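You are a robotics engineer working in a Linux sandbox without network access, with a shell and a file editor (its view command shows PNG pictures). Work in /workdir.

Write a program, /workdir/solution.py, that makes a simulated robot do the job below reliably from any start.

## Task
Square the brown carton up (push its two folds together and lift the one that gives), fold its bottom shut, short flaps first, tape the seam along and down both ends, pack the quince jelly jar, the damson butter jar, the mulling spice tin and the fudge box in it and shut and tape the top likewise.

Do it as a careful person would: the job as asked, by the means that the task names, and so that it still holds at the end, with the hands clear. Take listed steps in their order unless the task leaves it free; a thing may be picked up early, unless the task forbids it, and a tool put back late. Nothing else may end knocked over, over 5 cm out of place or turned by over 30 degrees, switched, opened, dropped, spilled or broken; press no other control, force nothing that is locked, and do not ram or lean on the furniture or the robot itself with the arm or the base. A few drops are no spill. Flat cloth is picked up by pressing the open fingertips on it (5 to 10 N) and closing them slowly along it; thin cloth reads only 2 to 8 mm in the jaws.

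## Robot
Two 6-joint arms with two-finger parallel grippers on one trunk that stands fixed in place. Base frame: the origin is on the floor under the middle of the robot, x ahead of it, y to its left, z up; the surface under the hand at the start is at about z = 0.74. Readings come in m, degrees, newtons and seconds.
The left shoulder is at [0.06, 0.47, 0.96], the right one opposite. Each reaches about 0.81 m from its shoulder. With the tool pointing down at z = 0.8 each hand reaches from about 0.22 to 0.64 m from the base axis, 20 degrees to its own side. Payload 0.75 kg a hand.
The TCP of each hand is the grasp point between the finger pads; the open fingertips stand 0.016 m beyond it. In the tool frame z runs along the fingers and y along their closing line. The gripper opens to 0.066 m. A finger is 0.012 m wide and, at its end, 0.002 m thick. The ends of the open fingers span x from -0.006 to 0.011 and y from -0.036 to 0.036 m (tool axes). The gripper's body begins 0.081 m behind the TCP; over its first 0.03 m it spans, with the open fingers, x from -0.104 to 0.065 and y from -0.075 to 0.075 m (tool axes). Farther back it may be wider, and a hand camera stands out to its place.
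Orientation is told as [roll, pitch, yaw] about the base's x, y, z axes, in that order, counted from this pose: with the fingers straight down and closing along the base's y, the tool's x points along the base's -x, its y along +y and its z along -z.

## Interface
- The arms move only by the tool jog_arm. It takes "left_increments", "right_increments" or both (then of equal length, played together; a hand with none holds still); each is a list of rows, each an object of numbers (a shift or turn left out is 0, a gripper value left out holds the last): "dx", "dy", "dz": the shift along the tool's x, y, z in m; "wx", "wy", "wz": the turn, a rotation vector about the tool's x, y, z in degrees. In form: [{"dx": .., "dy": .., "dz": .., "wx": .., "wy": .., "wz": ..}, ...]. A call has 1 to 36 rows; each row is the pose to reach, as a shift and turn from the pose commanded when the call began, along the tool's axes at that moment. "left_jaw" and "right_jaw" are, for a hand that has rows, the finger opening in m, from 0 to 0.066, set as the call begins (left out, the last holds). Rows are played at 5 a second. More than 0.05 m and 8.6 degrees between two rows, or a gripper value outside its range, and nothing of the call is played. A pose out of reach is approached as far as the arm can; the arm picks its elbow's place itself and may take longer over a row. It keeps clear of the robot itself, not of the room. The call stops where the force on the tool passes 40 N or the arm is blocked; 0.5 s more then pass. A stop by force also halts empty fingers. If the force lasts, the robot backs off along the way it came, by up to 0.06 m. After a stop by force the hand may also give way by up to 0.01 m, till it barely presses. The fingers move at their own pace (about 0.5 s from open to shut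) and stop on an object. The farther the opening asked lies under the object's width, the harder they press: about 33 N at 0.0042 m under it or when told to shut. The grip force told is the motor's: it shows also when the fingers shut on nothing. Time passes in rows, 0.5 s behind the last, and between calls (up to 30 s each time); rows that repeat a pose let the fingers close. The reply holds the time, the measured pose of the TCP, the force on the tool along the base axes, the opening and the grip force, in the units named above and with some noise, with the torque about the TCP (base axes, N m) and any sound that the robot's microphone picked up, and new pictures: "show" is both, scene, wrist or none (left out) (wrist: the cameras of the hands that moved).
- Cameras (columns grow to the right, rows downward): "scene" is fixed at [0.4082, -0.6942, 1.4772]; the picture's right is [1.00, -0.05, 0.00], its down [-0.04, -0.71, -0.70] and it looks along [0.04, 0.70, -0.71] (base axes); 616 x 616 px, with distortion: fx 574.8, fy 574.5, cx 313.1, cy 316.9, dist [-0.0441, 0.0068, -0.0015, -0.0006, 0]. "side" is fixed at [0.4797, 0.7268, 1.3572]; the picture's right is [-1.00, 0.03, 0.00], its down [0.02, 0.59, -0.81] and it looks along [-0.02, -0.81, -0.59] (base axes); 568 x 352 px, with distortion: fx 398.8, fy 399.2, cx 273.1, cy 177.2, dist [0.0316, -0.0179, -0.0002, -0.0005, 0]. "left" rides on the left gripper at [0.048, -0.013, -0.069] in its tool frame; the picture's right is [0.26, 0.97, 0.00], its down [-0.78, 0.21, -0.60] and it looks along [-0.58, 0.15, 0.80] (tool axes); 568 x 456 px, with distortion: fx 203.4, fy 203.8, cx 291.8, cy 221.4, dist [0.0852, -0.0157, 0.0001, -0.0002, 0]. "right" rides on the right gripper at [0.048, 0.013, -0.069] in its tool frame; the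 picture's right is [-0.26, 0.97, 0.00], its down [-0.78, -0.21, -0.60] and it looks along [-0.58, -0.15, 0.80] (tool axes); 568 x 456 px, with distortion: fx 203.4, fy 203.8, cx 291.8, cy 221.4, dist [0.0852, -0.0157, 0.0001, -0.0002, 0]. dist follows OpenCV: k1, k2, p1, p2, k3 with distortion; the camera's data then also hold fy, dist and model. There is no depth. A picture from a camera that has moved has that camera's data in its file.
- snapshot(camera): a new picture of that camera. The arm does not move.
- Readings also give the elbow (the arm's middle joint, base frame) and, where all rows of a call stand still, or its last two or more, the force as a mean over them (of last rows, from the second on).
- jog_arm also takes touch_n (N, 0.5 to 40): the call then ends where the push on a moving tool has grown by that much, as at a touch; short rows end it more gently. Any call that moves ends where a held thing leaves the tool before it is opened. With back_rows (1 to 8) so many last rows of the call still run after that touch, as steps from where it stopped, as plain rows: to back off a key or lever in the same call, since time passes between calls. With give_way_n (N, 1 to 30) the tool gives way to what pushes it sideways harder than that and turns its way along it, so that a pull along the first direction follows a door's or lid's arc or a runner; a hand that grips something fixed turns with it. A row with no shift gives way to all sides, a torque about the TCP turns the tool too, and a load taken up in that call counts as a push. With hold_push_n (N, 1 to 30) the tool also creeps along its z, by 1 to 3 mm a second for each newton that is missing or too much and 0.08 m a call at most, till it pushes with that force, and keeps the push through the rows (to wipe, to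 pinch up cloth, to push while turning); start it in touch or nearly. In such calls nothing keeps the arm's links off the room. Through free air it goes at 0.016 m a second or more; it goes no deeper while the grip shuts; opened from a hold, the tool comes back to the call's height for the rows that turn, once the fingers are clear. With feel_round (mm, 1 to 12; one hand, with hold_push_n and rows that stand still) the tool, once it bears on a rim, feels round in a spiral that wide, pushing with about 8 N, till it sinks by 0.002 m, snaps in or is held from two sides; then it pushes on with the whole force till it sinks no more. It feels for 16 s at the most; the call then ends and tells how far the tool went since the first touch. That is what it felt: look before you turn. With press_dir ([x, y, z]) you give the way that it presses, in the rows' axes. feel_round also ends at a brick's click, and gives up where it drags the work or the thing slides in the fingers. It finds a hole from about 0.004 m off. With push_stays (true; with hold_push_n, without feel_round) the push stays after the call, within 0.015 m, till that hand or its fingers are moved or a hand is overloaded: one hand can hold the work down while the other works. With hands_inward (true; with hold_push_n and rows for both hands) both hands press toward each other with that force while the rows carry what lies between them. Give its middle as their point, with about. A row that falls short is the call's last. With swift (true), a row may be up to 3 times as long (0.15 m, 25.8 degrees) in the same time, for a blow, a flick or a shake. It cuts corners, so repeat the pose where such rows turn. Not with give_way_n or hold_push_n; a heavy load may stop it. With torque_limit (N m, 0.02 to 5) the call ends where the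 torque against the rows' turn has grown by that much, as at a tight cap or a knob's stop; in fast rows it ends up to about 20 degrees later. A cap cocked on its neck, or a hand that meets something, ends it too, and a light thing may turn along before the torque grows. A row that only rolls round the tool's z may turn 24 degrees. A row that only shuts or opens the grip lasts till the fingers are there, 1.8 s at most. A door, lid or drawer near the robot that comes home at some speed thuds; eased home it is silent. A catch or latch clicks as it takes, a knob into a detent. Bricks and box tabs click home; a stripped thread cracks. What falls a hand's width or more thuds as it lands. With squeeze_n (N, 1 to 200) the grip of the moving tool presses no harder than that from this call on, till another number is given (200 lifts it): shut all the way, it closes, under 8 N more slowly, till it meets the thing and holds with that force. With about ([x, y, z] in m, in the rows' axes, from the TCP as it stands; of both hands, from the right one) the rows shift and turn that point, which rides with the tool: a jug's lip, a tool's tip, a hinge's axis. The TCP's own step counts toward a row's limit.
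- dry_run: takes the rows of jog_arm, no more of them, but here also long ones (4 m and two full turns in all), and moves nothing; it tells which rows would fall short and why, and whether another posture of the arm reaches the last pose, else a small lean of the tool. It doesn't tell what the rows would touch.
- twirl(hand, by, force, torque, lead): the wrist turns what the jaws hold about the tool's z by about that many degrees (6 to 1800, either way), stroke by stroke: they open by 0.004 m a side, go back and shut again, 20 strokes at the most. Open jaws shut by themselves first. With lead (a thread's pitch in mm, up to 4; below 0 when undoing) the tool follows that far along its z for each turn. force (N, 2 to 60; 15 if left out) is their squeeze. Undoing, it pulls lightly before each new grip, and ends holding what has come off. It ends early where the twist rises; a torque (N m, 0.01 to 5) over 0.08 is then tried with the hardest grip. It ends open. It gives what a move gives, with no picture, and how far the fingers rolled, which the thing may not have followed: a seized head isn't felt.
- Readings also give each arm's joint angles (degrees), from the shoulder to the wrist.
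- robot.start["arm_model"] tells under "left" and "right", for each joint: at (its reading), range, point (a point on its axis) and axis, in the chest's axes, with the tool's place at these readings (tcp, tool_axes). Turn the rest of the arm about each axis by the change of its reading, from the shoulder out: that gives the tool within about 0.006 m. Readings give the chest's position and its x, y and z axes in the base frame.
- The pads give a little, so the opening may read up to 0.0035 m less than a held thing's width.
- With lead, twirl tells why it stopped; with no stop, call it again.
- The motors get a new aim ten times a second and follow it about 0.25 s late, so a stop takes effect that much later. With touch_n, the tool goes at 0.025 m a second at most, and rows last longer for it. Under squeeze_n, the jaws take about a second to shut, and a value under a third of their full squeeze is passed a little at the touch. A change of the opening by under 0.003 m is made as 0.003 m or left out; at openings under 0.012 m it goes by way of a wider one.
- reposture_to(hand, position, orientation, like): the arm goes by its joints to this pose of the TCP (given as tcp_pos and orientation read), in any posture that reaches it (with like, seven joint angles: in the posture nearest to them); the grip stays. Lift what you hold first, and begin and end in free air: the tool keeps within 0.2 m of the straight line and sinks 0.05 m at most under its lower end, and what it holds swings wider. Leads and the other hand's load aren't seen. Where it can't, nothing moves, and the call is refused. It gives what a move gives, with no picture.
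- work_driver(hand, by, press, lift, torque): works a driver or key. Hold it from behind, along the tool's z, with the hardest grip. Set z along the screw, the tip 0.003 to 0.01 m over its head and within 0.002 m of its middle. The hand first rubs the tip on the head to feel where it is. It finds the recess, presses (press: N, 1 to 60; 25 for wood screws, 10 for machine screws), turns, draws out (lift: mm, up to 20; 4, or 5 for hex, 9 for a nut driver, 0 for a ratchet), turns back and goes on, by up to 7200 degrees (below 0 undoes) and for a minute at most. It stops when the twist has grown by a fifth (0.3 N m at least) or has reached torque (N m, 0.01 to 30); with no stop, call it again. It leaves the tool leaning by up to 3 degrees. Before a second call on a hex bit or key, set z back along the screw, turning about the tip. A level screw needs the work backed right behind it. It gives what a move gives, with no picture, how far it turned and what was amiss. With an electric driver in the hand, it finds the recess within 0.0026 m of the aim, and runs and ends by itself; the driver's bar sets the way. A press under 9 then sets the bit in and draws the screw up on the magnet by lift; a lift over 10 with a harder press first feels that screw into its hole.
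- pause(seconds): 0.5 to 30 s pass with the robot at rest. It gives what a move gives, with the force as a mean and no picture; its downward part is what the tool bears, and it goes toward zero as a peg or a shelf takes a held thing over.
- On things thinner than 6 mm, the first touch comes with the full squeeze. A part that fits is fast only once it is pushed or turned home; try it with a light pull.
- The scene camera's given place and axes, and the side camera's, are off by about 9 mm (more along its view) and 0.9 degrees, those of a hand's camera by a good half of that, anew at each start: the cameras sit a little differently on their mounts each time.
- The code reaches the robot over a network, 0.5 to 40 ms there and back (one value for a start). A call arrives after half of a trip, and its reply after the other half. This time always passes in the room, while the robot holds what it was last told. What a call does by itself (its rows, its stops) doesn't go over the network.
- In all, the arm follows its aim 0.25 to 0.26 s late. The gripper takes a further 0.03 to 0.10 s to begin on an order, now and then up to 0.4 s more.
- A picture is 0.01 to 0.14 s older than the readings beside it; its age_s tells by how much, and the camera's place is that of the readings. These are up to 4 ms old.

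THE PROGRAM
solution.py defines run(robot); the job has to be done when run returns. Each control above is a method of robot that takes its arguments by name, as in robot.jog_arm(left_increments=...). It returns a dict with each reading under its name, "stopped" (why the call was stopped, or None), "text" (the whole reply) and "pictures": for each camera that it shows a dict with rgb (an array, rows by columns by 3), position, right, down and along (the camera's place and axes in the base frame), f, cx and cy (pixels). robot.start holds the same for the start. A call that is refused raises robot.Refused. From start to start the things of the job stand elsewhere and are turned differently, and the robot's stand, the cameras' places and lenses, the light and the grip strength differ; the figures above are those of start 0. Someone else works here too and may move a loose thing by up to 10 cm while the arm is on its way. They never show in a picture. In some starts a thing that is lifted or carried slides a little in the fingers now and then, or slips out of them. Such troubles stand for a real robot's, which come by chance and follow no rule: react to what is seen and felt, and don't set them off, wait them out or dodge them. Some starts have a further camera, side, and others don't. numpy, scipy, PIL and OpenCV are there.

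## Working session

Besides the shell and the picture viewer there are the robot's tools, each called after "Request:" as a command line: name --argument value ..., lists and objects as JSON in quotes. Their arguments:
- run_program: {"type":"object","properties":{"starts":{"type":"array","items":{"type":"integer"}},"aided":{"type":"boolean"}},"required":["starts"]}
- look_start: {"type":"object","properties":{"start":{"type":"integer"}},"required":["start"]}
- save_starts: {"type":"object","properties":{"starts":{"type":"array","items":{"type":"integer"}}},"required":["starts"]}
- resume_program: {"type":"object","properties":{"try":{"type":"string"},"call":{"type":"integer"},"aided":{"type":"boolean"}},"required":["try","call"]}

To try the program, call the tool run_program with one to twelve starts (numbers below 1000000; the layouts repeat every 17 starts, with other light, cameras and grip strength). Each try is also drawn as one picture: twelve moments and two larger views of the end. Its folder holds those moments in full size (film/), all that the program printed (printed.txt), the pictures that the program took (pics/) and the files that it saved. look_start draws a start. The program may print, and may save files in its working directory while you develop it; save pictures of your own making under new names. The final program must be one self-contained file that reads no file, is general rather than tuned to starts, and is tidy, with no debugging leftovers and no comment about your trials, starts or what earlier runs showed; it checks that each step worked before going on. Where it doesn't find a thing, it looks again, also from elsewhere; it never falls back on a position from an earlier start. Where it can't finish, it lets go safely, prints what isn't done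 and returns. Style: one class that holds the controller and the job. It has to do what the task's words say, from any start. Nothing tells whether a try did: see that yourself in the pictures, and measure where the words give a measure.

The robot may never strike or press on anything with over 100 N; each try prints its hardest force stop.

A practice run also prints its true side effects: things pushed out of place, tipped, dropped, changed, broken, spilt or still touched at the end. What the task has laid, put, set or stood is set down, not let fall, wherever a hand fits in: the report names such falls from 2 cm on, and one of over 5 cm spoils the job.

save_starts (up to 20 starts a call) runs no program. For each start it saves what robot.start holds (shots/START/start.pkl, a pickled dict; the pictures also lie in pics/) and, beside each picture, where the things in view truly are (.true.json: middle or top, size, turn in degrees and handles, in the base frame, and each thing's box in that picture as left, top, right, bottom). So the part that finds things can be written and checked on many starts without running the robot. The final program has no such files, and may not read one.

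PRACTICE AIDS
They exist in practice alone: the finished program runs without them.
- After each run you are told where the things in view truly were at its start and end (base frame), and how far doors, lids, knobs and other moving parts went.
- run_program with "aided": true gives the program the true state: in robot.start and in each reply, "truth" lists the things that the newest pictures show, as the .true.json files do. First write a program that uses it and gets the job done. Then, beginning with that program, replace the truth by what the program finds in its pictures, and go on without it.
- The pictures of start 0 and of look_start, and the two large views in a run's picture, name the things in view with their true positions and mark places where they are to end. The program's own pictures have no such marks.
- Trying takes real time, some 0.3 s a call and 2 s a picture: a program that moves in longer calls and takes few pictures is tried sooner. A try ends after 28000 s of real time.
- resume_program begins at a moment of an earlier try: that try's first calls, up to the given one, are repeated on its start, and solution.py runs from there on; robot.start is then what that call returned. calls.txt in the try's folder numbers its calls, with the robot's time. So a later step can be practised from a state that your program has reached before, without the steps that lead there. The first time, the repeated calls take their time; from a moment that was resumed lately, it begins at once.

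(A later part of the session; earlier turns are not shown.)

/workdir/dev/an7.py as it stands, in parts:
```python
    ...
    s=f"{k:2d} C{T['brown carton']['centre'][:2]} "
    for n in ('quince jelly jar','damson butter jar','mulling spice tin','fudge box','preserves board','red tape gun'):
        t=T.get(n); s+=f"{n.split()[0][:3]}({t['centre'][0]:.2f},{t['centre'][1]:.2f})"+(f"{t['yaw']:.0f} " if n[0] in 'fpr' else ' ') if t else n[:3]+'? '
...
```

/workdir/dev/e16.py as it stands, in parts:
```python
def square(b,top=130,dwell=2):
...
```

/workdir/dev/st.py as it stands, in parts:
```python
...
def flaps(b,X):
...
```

```bash
mkdir -p /workdir/src && cd /workdir/src && cat > a_math.py <<'E'
"""Erects a flat carton, tapes its bottom, packs four goods in it and tapes its top.

A pose is a pair (point between the fingertips, tool axes). The standing carton's own
coordinates are a along the seam, b to the left of it and h up from the rim.
"""
import cv2
import numpy as np
from scipy.spatial.transform import Rotation

HANDS = ('left', 'right')
TABLE = 0.74

# Arms
SHOULDER = {'left': np.array([0.06, 0.47, 0.96]), 'right': np.array([0.06, -0.47, 0.96])}
JOINT_SIGN = {'left': np.array([-1, 1, 1, -1, 1, -1]), 'right': np.ones(6)}
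JOINT_RANGE = np.array([[-175, 175], [-104, 70], [2, 178], [-175, 175], [-105, 126], [-175, 175]])
UPPER_ARM, ELBOW_OFFSET, FOREARM, WRIST_TO_TIP, TCP_TO_TIP = 0.3, 0.05955, 0.3, 0.2157, 0.016
TOOL_DOWN = np.diag([-1.0, 1.0, -1.0])
OPEN = 0.066

# Carton, between the middles of its walls
HALF_LONG, HALF_WIDE, WALL, FLAP = 0.1118, 0.0767, 0.101, 0.076
RIM_UPSIDE_DOWN, RIM_UPRIGHT, FLOOR = TABLE + 0.176, TABLE + 0.105, TABLE + 0.008
FAR, LEFT, NEAR, RIGHT = range(4)

# Goods: width in the jaws and height
GOODS = {'fudge box': (0.052, 0.036), 'spice tin': (0.052, 0.05),
         'quince jar': (0.054, 0.072), 'damson jar': (0.054, 0.072)}
BOARD = TABLE + 0.008

# Tape gun: u runs from the handle to the head, v across it, w up as it lies
GUN_MIDDLE_HEIGHT = TABLE + 0.029
GUN_GRIP = np.array([-0.05, -0.0165, -0.006])
GUN_ROLLER = np.array([0.1415, -0.05, 0.0])
GUN_DROOP = 48


def vec(*values):
    return np.array(values, float)


def cos(angle):
    return np.cos(np.radians(angle))


def sin(angle):
    return np.sin(np.radians(angle))


def rot_x(angle):
    return np.array([[1, 0, 0], [0, cos(angle), -sin(angle)], [0, sin(angle), cos(angle)]])


def rot_y(angle):
    return np.array([[cos(angle), 0, sin(angle)], [0, 1, 0], [-sin(angle), 0, cos(angle)]])


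def rot_z(angle):
    return np.array([[cos(angle), -sin(angle), 0], [sin(angle), cos(angle), 0], [0, 0, 1]])


def from_rotvec(turn):
    return Rotation.from_rotvec(turn, degrees=True).as_matrix()


def to_rotvec(axes):
    return Rotation.from_matrix(axes).as_rotvec(degrees=True)


def aim(azimuth, tilt, spin=0):
    """Tool axes with the fingers tilted from straight down toward an azimuth, spun about themselves."""
    return rot_z(azimuth) @ rot_y(180 - tilt) @ rot_z(spin)


def lean(azimuth, tilt, axes):
    """The tool axes with the fingertips swung toward an azimuth."""
    return rot_z(azimuth) @ rot_y(-tilt) @ rot_z(-azimuth) @ axes


def raised(pose, height):
    return pose[0] + vec(0, 0, height), pose[1]


def sweep(first, last, step=10):
    return np.linspace(first, last, int(np.ceil(abs(last - first) / step)) + 1)


def arm_chain(hand, joints):
    """The elbow, the wrist, the fingertip pose and the six joint axes."""
    q = joints * JOINT_SIGN[hand]
    waist = rot_z(q[0])
    elbow = SHOULDER[hand] + waist @ rot_y(q[1]) @ vec(ELBOW_OFFSET, 0, UPPER_ARM)
    forearm = waist @ rot_y(q[1] + q[2])
    wrist = elbow + FOREARM * forearm[:, 2]
    rolled = forearm @ rot_z(q[3])
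    tool = rolled @ rot_y(q[4]) @ rot_z(q[5])
    axes = np.array([vec(0, 0, 1), waist[:, 1], waist[:, 1], forearm[:, 2], rolled[:, 1], tool[:, 2]])
    return elbow, wrist, (wrist + WRIST_TO_TIP * tool[:, 2], tool), axes * JOINT_SIGN[hand][:, None]


def forward(hand, joints):
    return arm_chain(hand, joints)[2]


def inverse(hand, pose, near=None):
    """Joint angles for a pose, nearest to `near` or else with the wrist bent down; None out of reach."""
    wrist = pose[0] - WRIST_TO_TIP * pose[1][:, 2] - SHOULDER[hand]
    out, reach = np.hypot(wrist[0], wrist[1]), np.linalg.norm(wrist)
    upper, offset = np.hypot(ELBOW_OFFSET, UPPER_ARM), np.arctan2(ELBOW_OFFSET, UPPER_ARM)
    if not 0.05 < reach < upper + FOREARM:
        return None
    lift = np.arccos((upper ** 2 + reach ** 2 - FOREARM ** 2) / (2 * upper * reach))
    bend = np.arccos((upper ** 2 + FOREARM ** 2 - reach ** 2) / (2 * upper * FOREARM))
    arm = np.degrees([np.arctan2(wrist[1], wrist[0]), np.arctan2(out, wrist[2]) - lift - offset,
                      np.pi - bend + offset])
    m = (rot_z(arm[0]) @ rot_y(arm[1] + arm[2])).T @ pose[1]
    options = [np.r_[arm, np.degrees([np.arctan2(s * m[1, 2], s * m[0, 2]), s * np.arccos(np.clip(m[2, 2], -1, 1)),
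                                      np.arctan2(s * m[2, 1], -s * m[2, 0])])] * JOINT_SIGN[hand] for s in (1, -1)]
    joints = options[0] if near is None else min(options, key=lambda q: np.abs(q - near).sum())
    return joints if np.all((joints > JOINT_RANGE[:, 0]) & (joints < JOINT_RANGE[:, 1])) else None


def friction_lag(hand, joints, sense):
    """How far each joint trails its command after turning in the given sense (-1 to 1)."""
    elbow, wrist, (_, tool), _ = arm_chain(hand, joints)
    elbow, wrist = elbow - SHOULDER[hand], wrist - SHOULDER[hand]
    outward = vec(wrist[0], wrist[1], 0) / np.hypot(wrist[0], wrist[1])
    load = 9.81 * (0.775 * elbow + 1.275 * wrist + 0.063 * tool[:, 2]) @ outward
    rising = vec(-0.12, -0.55 + 0.12 * load, 0, -0.2, -0.22, -0.2)
    falling = vec(0.12, 0.4 + 0.25 * load, 0.8, 0.2, 0.22, 0.2)
    return (rising + falling) / 2 + (rising - falling) / 2 * sense
E
cat > b_motion.py <<'E'


class CartonPacker:
    """The controller of both arms, the eyes and the job."""

    def __init__(self, robot):
        self.robot = robot
        self.reading = robot.start
        self.joints = {hand: self.read_joints(hand) for hand in HANDS}
        self.goal = {hand: self.pose(hand) for hand in HANDS}
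        self.sent = dict(self.goal)
        self.sense = {hand: np.zeros(6) for hand in HANDS}
        self.sounds = []
        self.init_sight()

    # ---------------------------------------------------------------- moving

    def call(self, control, **arguments):
        reply = getattr(self.robot, control)(**arguments)
        self.reading = {**self.reading, 'stopped': None, **reply}
        for line in reply.get('text', '').splitlines():
            if line.startswith('heard:'):
                self.sounds += [sound.strip() for sound in line[6:].split(',')]
        return reply

    def read_pose(self, hand):
        axes = Rotation.from_euler('xyz', self.reading[hand + '_orientation'], degrees=True).as_matrix() @ TOOL_DOWN
        return np.array(self.reading[hand + '_tcp_pos']) + TCP_TO_TIP * axes[:, 2], axes

    def read_joints(self, hand):
        return np.delete(np.array(self.reading[hand + '_joint angles'], float), 2)

    def pose(self, hand):
        return self.read_pose(hand)

    def lag(self, hand):
        """How far the fingertips are held off their goal."""
        return self.pose(hand)[0] - self.goal[hand][0]

    def width(self, hand):
        return self.reading[hand + '_grip_width']

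    def reach(self, hand, pose, near):
        joints = inverse(hand, pose, near)
        if joints is None:
            raise RuntimeError(f'a place is out of the {hand} arm\'s reach')
        return joints

    def straight_path(self, hand, poses, step):
        path, (point, axes) = [], self.goal[hand]
        for end_point, end_axes in poses:
            turn = to_rotvec(axes.T @ end_axes)
            count = max(1, int(np.ceil(max(np.linalg.norm(end_point - point) / step, np.linalg.norm(turn) / 6.2))))
            path += [(point + (end_point - point) * part, axes @ from_rotvec(turn * part))
                     for part in np.arange(1, count + 1) / count]
            point, axes = end_point, end_axes
        return path

    def swinging_path(self, hand, poses, step):
        """A path that is straight in the joint angles, for long ways through free air."""
        path, joints, parts = [], self.joints[hand], np.linspace(0, 1, 31)
        for pose in poses:
            change = self.reach(hand, pose, None) - joints
            samples = [forward(hand, joints + change * part) for part in parts]
            rows = np.cumsum([0] + [max(np.linalg.norm(b[0] - a[0]) / step, np.abs(change).max() / 360,
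                                        np.linalg.norm(to_rotvec(a[1].T @ b[1])) / 6.5)
                                    for a, b in zip(samples, samples[1:])])
            count = max(1, int(np.ceil(rows[-1])))
            path += [forward(hand, joints + change * part)
                     for part in np.interp(np.arange(1, count + 1) / count * rows[-1], rows, parts)]
            joints = joints + change
        return path

    def commands(self, hand, path):
        """For each pose of a path: the pose to send, the joint angles and their sense of turning."""
        joints, sense, result = self.joints[hand], self.sense[hand], []
        for pose in path:
            following = self.reach(hand, pose, joints)
            sense = np.clip(sense + (following - joints) / 0.25, -1, 1)
            joints = following
            result.append((forward(hand, joints - friction_lag(hand, joints, sense)), joints, sense))
        return result

    def row(self, hand, pose):
        point, axes = self.sent[hand]
        shift = axes.T @ (pose[0] - point - TCP_TO_TIP * (pose[1][:, 2] - axes[:, 2]))
        return dict(zip(('dx', 'dy', 'dz', 'wx', 'wy', 'wz'), map(float, [*shift, *to_rotvec(axes.T @ pose[1])])))

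    def move(self, step=0.028, hold=0, swing=False, **orders):
        """Takes the hands given as left= and right= through a pose or a list of poses."""
        paths = {}
        for hand in HANDS:
            poses = orders.pop(hand, None)
            if poses is not None:
                plan = self.swinging_path if swing else self.straight_path
                paths[hand] = plan(hand, poses if isinstance(poses, list) else [poses], step)
        count = max(map(len, paths.values())) + hold
        paths = {hand: path + path[-1:] * (count - len(path)) for hand, path in paths.items()}
        planned = {hand: self.commands(hand, path) for hand, path in paths.items()}
        done = 0
        while done < count:
            rows = {hand + '_increments': [self.row(hand, command[0]) for command in commands[done:done + 36]]
                    for hand, commands in planned.items()}
            stop = self.call('jog_arm', **rows, **orders).get('stopped')
            if stop:
                for hand in HANDS if 'force' in stop else paths:
                    self.sent[hand], self.goal[hand] = self.read_pose(hand), self.pose(hand)
                    self.joints[hand] = self.read_joints(hand)
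                if 'held thing left' not in stop:
                    raise RuntimeError('an arm was blocked')
                done = min(done + int(stop.split('row ')[1].split()[0]), count - 1)
                return self.move(step, **{hand: path[done:] for hand, path in paths.items()})
            done = min(done + 36, count)
            for hand, path in paths.items():
                self.sent[hand], self.joints[hand], self.sense[hand] = planned[hand][done - 1]
                self.goal[hand] = path[done - 1]

    def repose(self, hand, pose):
        """Goes to a pose from any posture, which also tells exactly what the arm is commanded."""
        self.joints[hand] = self.reach(hand, pose, None)
        point, axes = self.sent[hand] = self.commands(hand, [pose])[0][0]
        self.goal[hand] = pose
        self.call('reposture_to', hand=hand, position=(point - TCP_TO_TIP * axes[:, 2]).tolist(),
                  orientation=Rotation.from_matrix(axes @ TOOL_DOWN).as_euler('xyz', degrees=True).tolist(),
                  like=np.insert(self.joints[hand], 2, 0).tolist())

    def grip(self, hand, opening, hold=2, **options):
        self.move(hold=hold, **{hand: self.goal[hand], hand + '_jaw': opening}, **options)

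    def feel(self, steps, lag, tries):
        """Steps each hand by its given shift until something holds it back by `lag`."""
        steps = dict(steps)
        for _ in range(tries):
            self.move(**{hand: (self.goal[hand][0] + shift, self.goal[hand][1]) for hand, shift in steps.items()})
            steps = {hand: shift for hand, shift in steps.items()
                     if -self.lag(hand) @ shift / np.linalg.norm(shift) < lag}
            if not steps:
                return True
        return False
E
cat > d_job.py <<'E'

    # ---------------------------------------------------------------- places on the carton

    def flat(self, along, across, height):
        """A point by the lying carton: along its tube and to the left of the panel that lies on the table."""
        return vec(*self.centre, 0) + rot_z(self.turn) @ vec(along, across, height)

    def at(self, a, b, h):
        return vec(*self.centre, self.rim) + rot_z(self.turn) @ vec(a, b, h)

    def on_flap(self, side, angle, radius, along=0.0):
        """A point on the outside of a flap that is folded in by the angle."""
        hinge, drop = (0.108, 0.004) if side in (FAR, NEAR) else (0.0735, 0.0)
        return self.at(*rot_z(90 * side) @ vec(hinge - radius * sin(angle) + 0.002 * cos(angle), along,
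                                               radius * cos(angle) + 0.002 * sin(angle) - drop))

    def lookout(self, hand):
        """A pose clear of the work from which the hand's camera sees the standing carton."""
        side = 1 if hand == 'left' else -1
        axes = aim(-55 * side, 42)
        return vec(*self.centre, self.rim) - 0.27 * axes[:, 2], axes

    # ---------------------------------------------------------------- the job

    def survey(self):
        self.repose('left', (vec(0.34, 0.14, 1.04), aim(0, 14)))
        self.repose('right', (vec(0.34, -0.4, 1.04), aim(0, 14)))
        self.find_flat_carton()
        self.find_goods()
        self.find_gun()
        ahead = self.centre[0]
        self.bottom_place = vec(max(0.385, ahead - 0.05), -0.12 if ahead < 0.445 else -0.09), -22
        self.turning_place = vec(max(0.335, ahead - 0.08), -0.14), 0
        self.top_place = vec(max(0.385, ahead - 0.05), -0.13), -33

    def square_up(self):
        for _ in range(3):
            self.raise_walls()
            self.see_lying_carton()
            if self.opening > 40:
                return
        raise RuntimeError('the carton does not open')

    def raise_walls(self):
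        """Pushes the two folds together, lifts the right one and bends the creases past square."""
        turn, start, width = self.turn, self.opening if self.opening > 8 else 0, 2 * HALF_WIDE
        left_axes, right_axes = aim(turn - 90, 22), aim(turn + 90, 22)
        inward = rot_z(turn)[:, 1]
        left_fold = self.flat(0, 0.113, TABLE + 0.005)
        right_fold = self.flat(0, -0.11 - width * cos(start), TABLE + 0.007 + width * sin(start))
        self.move(left=(left_fold + 0.025 * inward + vec(0, 0, 0.06), left_axes), left_jaw=0.04, swing=True,
                  right=(right_fold - 0.025 * inward + vec(0, 0, 0.06), right_axes), right_jaw=0.04)
        self.see_lying_carton(close=True)
        self.move(left=raised(self.goal['left'], -0.042), right=raised(self.goal['right'], -0.06 if start else -0.042))
        down = vec(0, 0, -0.007)
        if not self.feel({'left': down} if start else {'left': down, 'right': down}, 0.005, 8):
            raise RuntimeError('the table is not where it was seen')
        self.move(left=(self.pose('left')[0] - 0.02 * inward, left_axes), step=0.01,
                  right=(self.pose('right')[0] + 0.018 * inward + vec(0, 0, 0.002), right_axes))
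        for _ in range(9):
            self.move(left=(self.goal['left'][0] - 0.004 * inward, left_axes),
                      right=(self.goal['right'][0] + 0.004 * inward, right_axes))
            if self.lag('right') @ inward < (-0.004 if start else -0.010):
                break
        stop = self.goal['left'][0]
        hinge = self.goal['right'][0] + inward * (self.lag('right') @ inward) \
            + 0.15 * (cos(start) * inward - vec(0, 0, sin(start)))

        def right_pose(angle):
            radius = np.interp(angle, (0, 20, 32, 60, 90), (0.138, 0.137, 0.144, 0.144, 0.139))
            return hinge + radius * (vec(0, 0, sin(angle)) - cos(angle) * inward), right_axes

        def left_pose(angle):
            height = np.interp(angle, (80, 100), (0.003, 0.026))
            return (stop + vec(0, 0, height) + inward * (0.001 + height * max(0, -cos(angle) / sin(angle))),
                    aim(turn - 90, np.interp(angle, (45, 85, 100), (22, 54, 62))))

        if start < 40:
            self.move(right=[right_pose(angle) for angle in sweep(start + 3, 45, 3.5)], step=0.012)
        angles = sweep(max(start, 45) + 5, 105, 5)
        self.move(right=[right_pose(angle) for angle in angles], left=[left_pose(angle) for angle in angles])
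        for angle in (112, 118, 123, 128):
            self.move(right=right_pose(angle), left=left_pose(angle))
            if self.lag('right') @ inward < -0.009:
                break
        angles = sweep(angle - 10, 45)
        self.move(right=[right_pose(angle) for angle in angles] + [(right_pose(45)[0] - 0.05 * inward, right_axes)],
                  left=[left_pose(max(angle, 100)) for angle in angles])
        self.move(left=[(self.flat(0, 0.15, 0.87), aim(turn - 90, 50)),
                        (self.flat(-0.08, 0.2, 1.03), aim(turn - 60, 35))],
                  right=[raised(self.goal['right'], 0.08), (self.flat(-0.1, -0.2, 1.0), aim(turn + 60, 35))])

    def stand_up(self):
        """Pinches the upper wall, stands the tube bottom up and shears it square."""
        def roof(along, tilt, height=0.0):
            return (self.flat(along, -2 * HALF_WIDE * cos(self.opening) + 0.01,
                              TABLE + 0.005 + 2 * HALF_WIDE * sin(self.opening) + height), aim(self.turn, tilt, -90))

        self.move(right=roof(-0.15, 55, 0.08), right_jaw=OPEN, swing=True)
        self.see_lying_carton(close=True)
        self.move(right=roof(-0.145, 58, 0.008))
        self.move(right=[roof(-0.093, 70, 0.004), roof(-0.063, 80), roof(-0.033, 86)], step=0.016)
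        self.grip('right', 0.0)
        if not 0.001 < self.width('right') < 0.008:
            raise RuntimeError('the carton\'s wall is not in the jaws')
        self.move(right=raised(self.goal['right'], 0.97 - self.goal['right'][0][2]))
        pitched = self.turn + 90
        self.centre, self.turn = self.bottom_place
        self.rim = RIM_UPSIDE_DOWN

        def hanging(azimuth, height):
            return self.at(0, 0, height) + rot_z(azimuth) @ vec(0, -HALF_WIDE, 0), aim(azimuth, 0)

        self.move(right=[hanging(pitched, 0.075), hanging(pitched + 20, 0.05), hanging(180 + self.turn, 0.015)],
                  left=(self.at(-0.22, 0.12, 0.13), aim(self.turn - 30, 45)))
        self.feel({'right': vec(0, 0, -0.007)}, 0.004, 8)
        self.see_standing_carton()
        axes = aim(self.turn, 50)
        self.centre = self.at(HALF_WIDE * sin(self.skew), 0, 0)[:2]
        self.move(left=[(self.at(-0.2, -0.035, 0.07), axes), (self.at(-0.19, -0.035, 0.015), axes),
                        (self.at(-0.15, -0.035, 0.015), axes)], left_jaw=0.0)
        self.move(left=(self.at(-0.095, -0.035, 0.015), axes), step=0.012)
        self.move(left=[(self.at(-0.16, -0.035, 0.015), axes), (self.at(-0.18, -0.02, 0.07), axes)], left_jaw=0.04)
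        self.grip('right', 0.05)
        axes = aim(180 + self.turn, 0)
        self.move(right=[(self.at(0, 0.07, 0.04), lean(self.turn + 90, 8, axes)),
                         (self.at(0, 0.06, 0.1), lean(self.turn + 90, 18, axes)),
                         (self.at(0.02, 0, 0.14), lean(self.turn + 90, 15, aim(self.turn + 130, 0)))])

    def shut_flaps(self):
        self.see_standing_carton()
        self.fold_short_flaps()
        if self.rim == RIM_UPSIDE_DOWN:
            self.twist_left_flap_in()
        self.fold_long_flaps()
        self.hold_seam()

    def fold_short_flaps(self):
        """Folds both at once, so that the carton stays put, and leaves the right hand's open fingers on them."""
        right_axes, left_axes = aim(self.turn, 0, -90), aim(self.turn, 50)

        def far(angle):
            point = self.on_flap(FAR, angle, np.interp(angle, (20, 100), (0.055, FLAP)),
                                 np.interp(angle, (40, 90), (0, -0.018)))
            return point - rot_z(self.turn) @ vec(0.035, 0, 0), right_axes

        def near(angle):
            return self.on_flap(NEAR, angle, np.interp(angle, (0, 100), (0.055, 0.042))), left_axes

        self.move(right=(self.at(0.085, 0, 0.11), lean(self.turn + 90, 5, right_axes)), right_jaw=OPEN,
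                  left=(self.at(-0.16, 0, 0.08), left_axes), left_jaw=0.04, swing=True)
        self.move(right=far(-15), left=near(-20))
        angles = sweep(-5, 105 if self.rim == RIM_UPSIDE_DOWN else 101)
        self.move(right=[far(angle) for angle in angles], left=[near(angle) for angle in angles])
        self.move(left=(self.at(-0.17, 0, 0.06), left_axes))

    def twist_left_flap_in(self):
        """Turns the left flap by a pinch on its end, which does not push the empty carton away."""
        def pinch(angle, back=0.0, height=0.0):
            return (self.on_flap(LEFT, angle, 0.052, 0.082 + back) + vec(0, 0, height),
                    from_rotvec(rot_z(self.turn)[:, 0] * angle) @ aim(self.turn, 80))

        self.move(left=pinch(0, 0.085, 0.01), left_jaw=0.05, swing=True)
        self.see_standing_carton(close=True)
        self.move(left=[pinch(0, 0.06), pinch(0)])
        self.grip('left', 0.0)
        self.move(left=[pinch(angle, 0, -0.005) for angle in sweep(0, 72, 6)])
        self.move(left=pinch(55), left_jaw=0.014, hold=1)
        self.move(left=pinch(45, 0.07))
        self.move(left=pinch(30, 0.09, 0.05))

    def fold_long_flaps(self):
        self.see_standing_carton(close=True)
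        left_axes, right_axes = aim(self.turn - 70, 55), aim(self.turn + 90, 55)

        def push(side, angle, along):
            if angle < -30:
                out = np.interp(angle, (-60, -30), (0.17, 0.105))
                return self.at(*rot_z(90 * side) @ vec(out, along, np.interp(angle, (-60, -30), (0.0, 0.03))))
            return self.on_flap(side, angle, np.interp(angle, (-30, 30, 90), (0.05, 0.052, 0.04)), along)

        first = self.flaps[LEFT] - 20
        self.move(left=[(self.at(-0.19, 0.12, 0.1), aim(self.turn - 30, 50)),
                        (push(LEFT, max(first, -60), 0.06) + rot_z(self.turn) @ vec(-0.015, 0.03, 0.02), left_axes)],
                  left_jaw=0.03, swing=True)
        if first < 0:
            self.move(left=[(push(LEFT, angle, 0.06), left_axes) for angle in sweep(max(first, -60), 60)],
                      right=(self.goal['right'][0], lean(self.turn + 90, 12, self.goal['right'][1])))
            first = 60
        self.move(right=(self.at(0.02, -0.03, 0.11), lean(self.turn + 90, 15, aim(self.turn, 0, -90))))
        start = max(self.flaps[RIGHT] - 30, -60)
        self.move(right=[(self.at(0.03, -0.15, 0.11), aim(self.turn + 90, 35)),
                         (push(RIGHT, start, 0.025) + rot_z(self.turn) @ vec(0, -0.02, 0), right_axes)], right_jaw=0.03,
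                  left=[(push(LEFT, angle, 0.06), left_axes) for angle in sweep(first, 90)]
                  + [(self.at(-0.04, 0.04, -0.015), left_axes)])
        self.see_standing_carton(close=True)
        self.move(right=[(push(RIGHT, angle, 0.025), right_axes) for angle in sweep(start, 90)]
                  + [(self.at(0.025, -0.035, -0.01), right_axes)])
        self.move(left=[(self.at(-0.05, 0.07, 0.05), left_axes), (self.at(-0.12, 0.07, 0.11), aim(self.turn - 40, 50))],
                  right=[(self.at(0.025, -0.07, 0.05), right_axes), (self.at(0.04, -0.15, 0.15), aim(self.turn + 90, 40))])

    def hold_seam(self):
        """Presses both long flaps down with the left hand's open fingers, one on each."""
        self.move(left=(self.at(-0.13, 0, 0.11), aim(self.turn, 50)), left_jaw=OPEN, swing=True)
        self.see_standing_carton(close=True)
        axes = aim(self.turn, 50)
        self.move(left=[(self.at(-0.02, 0, 0.075), axes), (self.at(-0.02, 0, -0.035), axes)], step=0.02)

    # ---------------------------------------------------------------- taping

    def gun_grip(self, droop, height=0.0):
        """The right hand's pose on the gun at its resting place, the handle lifted so that the head droops."""
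        middle, yaw = self.gun
        head = vec(0.15, 0, -0.025)
        point = middle + rot_z(yaw) @ (head + rot_y(droop) @ (GUN_GRIP - head))
        point += 0.5 * (1 - cos(droop)) * (GUN_GRIP[0] - head[0]) * rot_z(yaw)[:, 0]
        return point + vec(0, 0, height - TCP_TO_TIP), aim(yaw, 0, 180)

    def gun_pose(self, a, h, tilt, b=0.0):
        """The right hand's pose for the roller's middle at a, b, h, the handle tilted toward the near end."""
        offset, tilt_error, side_error = self.gun_error
        gun = rot_z(self.turn) @ rot_x(-side_error) @ rot_y(tilt_error - tilt) @ np.array([[0, 1, 0], [0, 0, -1], [-1, 0, 0]])
        axes = gun @ rot_y(-GUN_DROOP) @ TOOL_DOWN @ rot_z(180)
        return self.at(*(vec(a, b, h) - offset)) + gun @ (GUN_GRIP - GUN_ROLLER) + TCP_TO_TIP * axes[:, 2], axes

    def take_gun(self):
        self.move(right=self.gun_grip(0, 0.16), right_jaw=OPEN, swing=True)
        self.find_gun()
        self.move(right=self.gun_grip(0, 0.07))
        self.find_gun()
        self.move(right=[self.gun_grip(0, 0.04), self.gun_grip(0)], step=0.018)
        self.grip('right', 0.0, hold=4, squeeze_n=10)
        if not 0.015 < self.width('right') < 0.035:
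            raise RuntimeError('the tape gun\'s handle is not in the jaws')
        self.move(right=[self.gun_grip(droop) for droop in sweep(4, GUN_DROOP, 4)])
        self.grip('right', 0.0, squeeze_n=200)
        self.gun_error = vec(0, 0, -0.012), 0.0, 0.0

    def put_gun_back(self):
        self.move(right=self.gun_grip(GUN_DROOP, 0.09), swing=True)
        self.move(right=[self.gun_grip(GUN_DROOP, 0.02)] + [self.gun_grip(droop) for droop in sweep(GUN_DROOP, 0, 5)],
                  step=0.02)
        self.grip('right', OPEN)
        self.move(right=self.gun_grip(0, 0.18))
        self.find_gun()

    def tape_seam(self):
        self.take_gun()
        self.move(right=self.gun_grip(GUN_DROOP, 0.07))
        self.move(right=[self.gun_pose(0.15, 0.05, 0, -0.12), self.gun_pose(0.15, 0.035, 0)], swing=True)
        for _ in range(2):
            self.see_roller(0.15, 0.035)
            self.move(right=self.gun_pose(0.15, 0.035, 0))
        self.lay_tape()
        self.move(right=[self.gun_pose(-0.16, 0.07, 35), self.gun_pose(-0.02, 0.08, 15, -0.17)],
                  left=[raised(self.goal['left'], 0.09), self.lookout('left')])
        self.see_tape()
        self.put_gun_back()

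    def lay_tape(self):
        """One stroke up the far wall, along the seam and down the near wall, where the blade cuts it."""
        gun = self.gun_pose
        self.move(right=[gun(0.15, -0.055, 0), gun(0.135, -0.055, 0)], step=0.02)
        self.move(right=gun(0.097, -0.055, 0), step=0.01)
        self.move(right=[gun(0.097, -0.005, 0), gun(0.1, 0.012, 0), gun(0.095, 0.014, 0), gun(0.085, 0, 0),
                         gun(0.06, -0.004, 0)], step=0.006)
        self.see_roller(0.06, 0.015, pressed=True)
        axes = aim(self.turn - 70, 55)
        self.move(left=(self.at(-0.04, 0, 0.05), aim(self.turn, 50)))
        self.move(left=[(self.at(-0.12, 0.1, 0.1), aim(self.turn - 30, 30)), (self.at(0, 0.09, 0.06), axes)], swing=True)
        self.move(left=(self.at(0, 0.055, -0.03), axes), left_jaw=0.04, step=0.018)
        self.move(right=[gun(0.02, -0.004, 10), gun(-0.02, -0.005, 22), gun(-0.06, -0.008, 38), gun(-0.1, -0.012, 53)],
                  step=0.01)
        self.move(right=[gun(-0.115, -0.01, 57), gun(-0.112, -0.02, 60), gun(-0.1, -0.025, 60), gun(-0.1, -0.065, 60)],
                  step=0.006)
        self.move(right=gun(-0.105, -0.065, 45))
        self.move(right=gun(-0.11, -0.06, 30))
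        self.move(right=gun(-0.16, -0.04, 35), step=0.012)

    # ---------------------------------------------------------------- turning over and packing

    def clamp(self, hand, gap, h, pitch, spin, roll=0.0):
        """The pose of a hand at a long wall, `gap` off it, rolled about the line between the hands."""
        side = 1 if hand == 'left' else -1
        axes = from_rotvec(rot_z(self.turn)[:, 1] * roll) @ aim(self.turn - 90 * side, 90 - pitch, spin)
        return self.at(0, side * (0.0785 + gap), h), axes

    def both(self, poses_of):
        return {hand: poses_of(hand) for hand in HANDS}

    def squeeze(self, lag):
        across = rot_z(self.turn)[:, 1]
        for _ in range(8):
            self.move(left=(self.goal['left'][0] - 0.005 * across, self.goal['left'][1]),
                      right=(self.goal['right'][0] + 0.005 * across, self.goal['right'][1]))
            if (self.lag('left') - self.lag('right')) @ across > lag:
                return (self.goal['left'][0] - self.goal['right'][0]) @ across / 2 - 0.0785
        raise RuntimeError('the carton is not between the hands')

    def turn_over(self):
        self.move(right=self.lookout('right'), swing=True)
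        self.see_standing_carton()
        h = -WALL + 0.032
        self.move(**self.both(lambda hand: self.clamp(hand, 0.05, 0.04, 45, 180)), left_jaw=OPEN, right_jaw=OPEN, swing=True)
        self.see_standing_carton(close=True)
        self.move(**self.both(lambda hand: [self.clamp(hand, 0.03, h, 45, 180), self.clamp(hand, 0.008, h, 45, 180)]))
        gap = self.squeeze(0.014)
        first, last = (self.centre, self.turn), self.turning_place
        poses = {hand: [] for hand in HANDS}
        top = 0.96 - self.rim
        stages = [(0, 0, height) for height in sweep(h + 0.015, top, 0.02)] \
            + [(roll / 180, roll, top) for roll in sweep(5, 180, 5)] \
            + [(1, 180, height) for height in sweep(top - 0.02, RIM_UPRIGHT - 0.032 + 0.025 - self.rim, 0.02)]
        for part, roll, height in stages:
            self.centre, self.turn = (start + (end - start) * part for start, end in zip(first, last))
            pitch = 45 * (1 - roll / 90)
            for hand in HANDS:
                poses[hand].append(self.clamp(hand, gap - 0.008 * (1 - abs(pitch) / 45), height, pitch, 180, ROLL_SIGN * roll))
        self.move(**poses)
        self.rim = RIM_UPRIGHT
        self.move(**self.both(lambda hand: raised(self.goal[hand], -0.032)), step=0.008)
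        self.move(**self.both(lambda hand: [self.clamp(hand, 0.035, -0.03, 45, 0), self.clamp(hand, 0.07, 0.12, 55, 0)]))

    def spread_flaps(self):
        """Bends both long flaps outward at once, to make room for the hand."""
        self.see_standing_carton()

        def inside(hand, angle, height=0.0):
            side = 1 if hand == 'left' else -1
            axes = lean(self.turn - 90 * side, np.interp(angle, (0, 60), (24, 4)), aim(self.turn + SPREAD_SPIN[hand], 0))
            inner_finger = self.on_flap(LEFT if side > 0 else RIGHT, -angle, 0.052) + vec(0, 0, height)
            outward = axes[:, 1] * np.sign(axes[:, 1] @ rot_z(self.turn)[:, 1] * side)
            return inner_finger + outward * np.interp(angle, (0, 60), (0.033, 0.033)), axes

        self.move(**self.both(lambda hand: inside(hand, -15, 0.06)), left_jaw=OPEN, right_jaw=OPEN, swing=True)
        self.move(**self.both(lambda hand: [inside(hand, -15)] + [inside(hand, angle) for angle in sweep(0, 112, 8)]))
        self.move(**self.both(lambda hand: [inside(hand, 80), inside(hand, 50, 0.02), inside(hand, 40, 0.09)]))
        self.move(**self.both(self.lookout), swing=True)
        self.see_standing_carton()

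    def grasp_pose(self, name, azimuth, tilt, height=0.0):
        return vec(*self.goods[name][0], BOARD + GOODS[name][1] - GRIP_DEPTH[name] + height), aim(azimuth, tilt)

    def pick(self, name, tilt):
        azimuth = self.choose_azimuth(name, tilt)
        self.move(left=self.grasp_pose(name, azimuth, tilt, 0.13), left_jaw=OPEN, swing=True)
        self.find_goods()
        self.move(left=self.grasp_pose(name, azimuth, tilt, 0.06))
        self.find_goods()
        self.move(left=[self.grasp_pose(name, azimuth, tilt, 0.04), self.grasp_pose(name, azimuth, tilt)], step=0.015)
        self.grip('left', 0.0, hold=4, squeeze_n=10 if name == 'fudge box' else 200)
        if not 0.04 < self.width('left') < 0.06:
            raise RuntimeError(f'the {name} is not in the jaws')
        self.move(left=self.grasp_pose(name, azimuth, tilt, 0.2 - GOODS[name][1]))

    def choose_azimuth(self, name, tilt):
        place, yaw = self.goods[name]
        toward = np.degrees(np.arctan2(*(place - SHOULDER['left'][:2])[::-1]))
        others = [other[0] - place for key, other in self.goods.items() if key != name]
        if name == 'fudge box':
            options = [yaw - 90, yaw + 90]
        elif others:
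            nearest = min(others, key=np.linalg.norm)
            options = np.degrees(np.arctan2(nearest[1], nearest[0])) + np.arange(45, 360, 90)
        else:
            options = [toward]
        return min(options, key=lambda azimuth: abs((azimuth - toward + 180) % 360 - 180))

    def bring_carton_near(self):
        """Pushes the carton to the left with the right hand, into the left arm's reach."""
        reach = np.sqrt(0.595 ** 2 - (self.centre[0] - SHOULDER['left'][0]) ** 2)
        way = SHOULDER['left'][1] - reach - self.centre[1]
        self.move(right=self.clamp('right', 0.13, 0.03, 35, 0), right_jaw=OPEN, swing=True)
        self.move(right=[self.clamp('right', 0.09, -0.06, 27, 0), self.clamp('right', 0.01, -0.06, 27, 0)])
        self.turn = 0
        self.move(right=self.clamp('right', -way, -0.06, 27, 0), step=0.012)
        self.centre = self.centre + vec(0, way)
        self.move(right=[self.clamp('right', 0.09, -0.06, 27, 0), self.clamp('right', 0.14, 0.05, 35, 0)])
        self.move(right=self.lookout('right'), swing=True)

    def place(self, name, a, b, azimuth, tilt, tip=0.0):
        def pose(a, b, lift):
            axes = lean(self.turn, tip * np.clip((0.14 - lift) / 0.05, 0, 1), aim(self.turn + azimuth, tilt))
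            height = FLOOR - self.rim + GOODS[name][1] - GRIP_DEPTH[name] + 0.026 * sin(tip) + lift
            return self.at(a, b, height), axes

        self.move(left=pose(0, 0.14, 0.165), swing=True)
        self.see_standing_carton()
        self.move(left=[pose(a * 0.3, 0.06, 0.145), pose(a * 0.6, b * 0.4 + 0.01, 0.105), pose(a, b, 0.05)], step=0.02)
        self.move(left=pose(a, b, 0.004), step=0.012)
        self.grip('left', 0.063)
        self.move(left=[pose(a, b, 0.05), pose(a * 0.6, b * 0.4 + 0.01, 0.105), pose(a * 0.3, 0.06, 0.145), pose(0, 0.14, 0.165)])
        self.see_standing_carton()
        del self.goods[name]

    def pack_fudge(self):
        self.pick('fudge box', 11)
        self.bring_carton_near()
        self.place('fudge box', 0.055, -0.018, -90, 11, 22)

    def pack_tin(self):
        self.pick('spice tin', 15)
        self.place('spice tin', -0.005, -0.035, -90, 15)

    def pack_quince(self):
        self.pick('quince jar', 3)
        self.place('quince jar', -0.005, 0.032, -90, 3)

    def pack_damson(self):
        self.pick('damson jar', 10)
        self.place('damson jar', -0.066, 0.0, -180, 10)

    def slide_to_top_place(self):
        self.move(**self.both(lambda hand: self.clamp(hand, 0.13, 0.04, 35, 0)), left_jaw=0.0, right_jaw=0.0, swing=True)
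        self.move(**self.both(lambda hand: [self.clamp(hand, 0.09, -0.055, 27, 0), self.clamp(hand, 0.008, -0.055, 27, 0)]))
        gap = self.squeeze(0.012)
        first, poses = (self.centre, self.turn), {hand: [] for hand in HANDS}

        def pose(hand, gap, h):
            point, axes = self.clamp(hand, gap, h, 27, 0)
            return point, rot_z(-0.8 * self.turn if hand == 'left' else 0) @ axes

        for part in np.linspace(0, 1, 15):
            self.centre, self.turn = (start + (end - start) * part for start, end in zip(first, self.top_place))
            for hand in HANDS:
                poses[hand].append(pose(hand, gap, -0.055))
        self.move(**poses)
        self.move(**self.both(lambda hand: [pose(hand, 0.07, -0.055), pose(hand, 0.11, 0.0), pose(hand, 0.1, 0.1)]))
        self.move(**self.both(self.lookout), swing=True)

    def finish(self):
        self.move(right=self.lookout('right'), swing=True)
        self.see_tape()

    def steps(self):
        return [('find the things', self.survey), ('square the carton up', self.square_up),
                ('stand it bottom up', self.stand_up), ('fold the bottom shut', self.shut_flaps),
                ('tape the bottom', self.tape_seam), ('turn it over', self.turn_over),
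                ('spread the top flaps', self.spread_flaps), ('pack the fudge box', self.pack_fudge),
                ('pack the tin', self.pack_tin), ('pack the quince jar', self.pack_quince),
                ('pack the damson jar', self.pack_damson), ('slide the carton', self.slide_to_top_place),
                ('fold the top shut', self.shut_flaps), ('tape the top', self.tape_seam), ('finish', self.finish)]


ROLL_SIGN = 1
SPREAD_SPIN = {'left': 0, 'right': 0}
GRIP_DEPTH = {'fudge box': 0.014, 'spice tin': 0.014, 'quince jar': 0.018, 'damson jar': 0.018}
E
cat > c_sight.py <<'E'

    def init_sight(self):
        self.goods, self.gun, self.flaps, self.skew = {}, None, np.zeros(4), 0.0
E
```

```text
(no output)
```

```bash
cd /workdir/dev; df -h /workdir /tmp | cat; du -sh ../runs; python3 - <<'E'
import pickle,json
lg=pickle.load(open('/workdir/runs/034_start1/log.pkl','rb'))
for e in lg[-4:]:
    print(e['n'],e['tag'],e['L'].get('taken'), e['L'].get('stops so far'), repr(e['L']['text'][-300:]))
print(open('/workdir/runs/034_start1/pics/149_left.json').read())
E
head -c 1500 ../runs/034_start1/printed.txt
```

```text
Filesystem      Size  Used Avail Use% Mounted on
/dev/vda        252G  2.0G   80G   3% /
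/dev/vda        252G  2.0G   80G   3% /
493M	../runs
122 look None 1, the hardest at 40 N "ht_joint angles: [21.2, -27.4, 0.0, 99.8, 31.4, 65.3, -48.8]\nright_elbow: [-0.019, -0.5009, 1.2541]\nleft joints allow a turn about the tool's z of: [260.0, -80.0]\nchest position: [0.0, -0.0001, 0.96]\nchest axes: [[1.0, 0.0, 0.0], [0.0, 1.0, 0.0], [0.0, 0.0, 1.0]]\nstops so far: 1, the hardest at 40 N"
123 snap left  1, the hardest at 40 N 'taken'
124 snap scene  1, the hardest at 40 N 'taken'
125 snap side  1, the hardest at 40 N 'taken'
{"position": [0.1516, -0.0068, 0.9817], "right": [0.2888, 0.9373, -0.195], "down": [0.1419, 0.1595, 0.977], "along": [0.9468, -0.3099, -0.087], "f": 203.4, "cx": 291.8, "cy": 221.4, "fy": 203.8, "dist": [0.0852, -0.0157, 0.0001, -0.0002, 0], "model": "radial", "age_s": 0.027}
```

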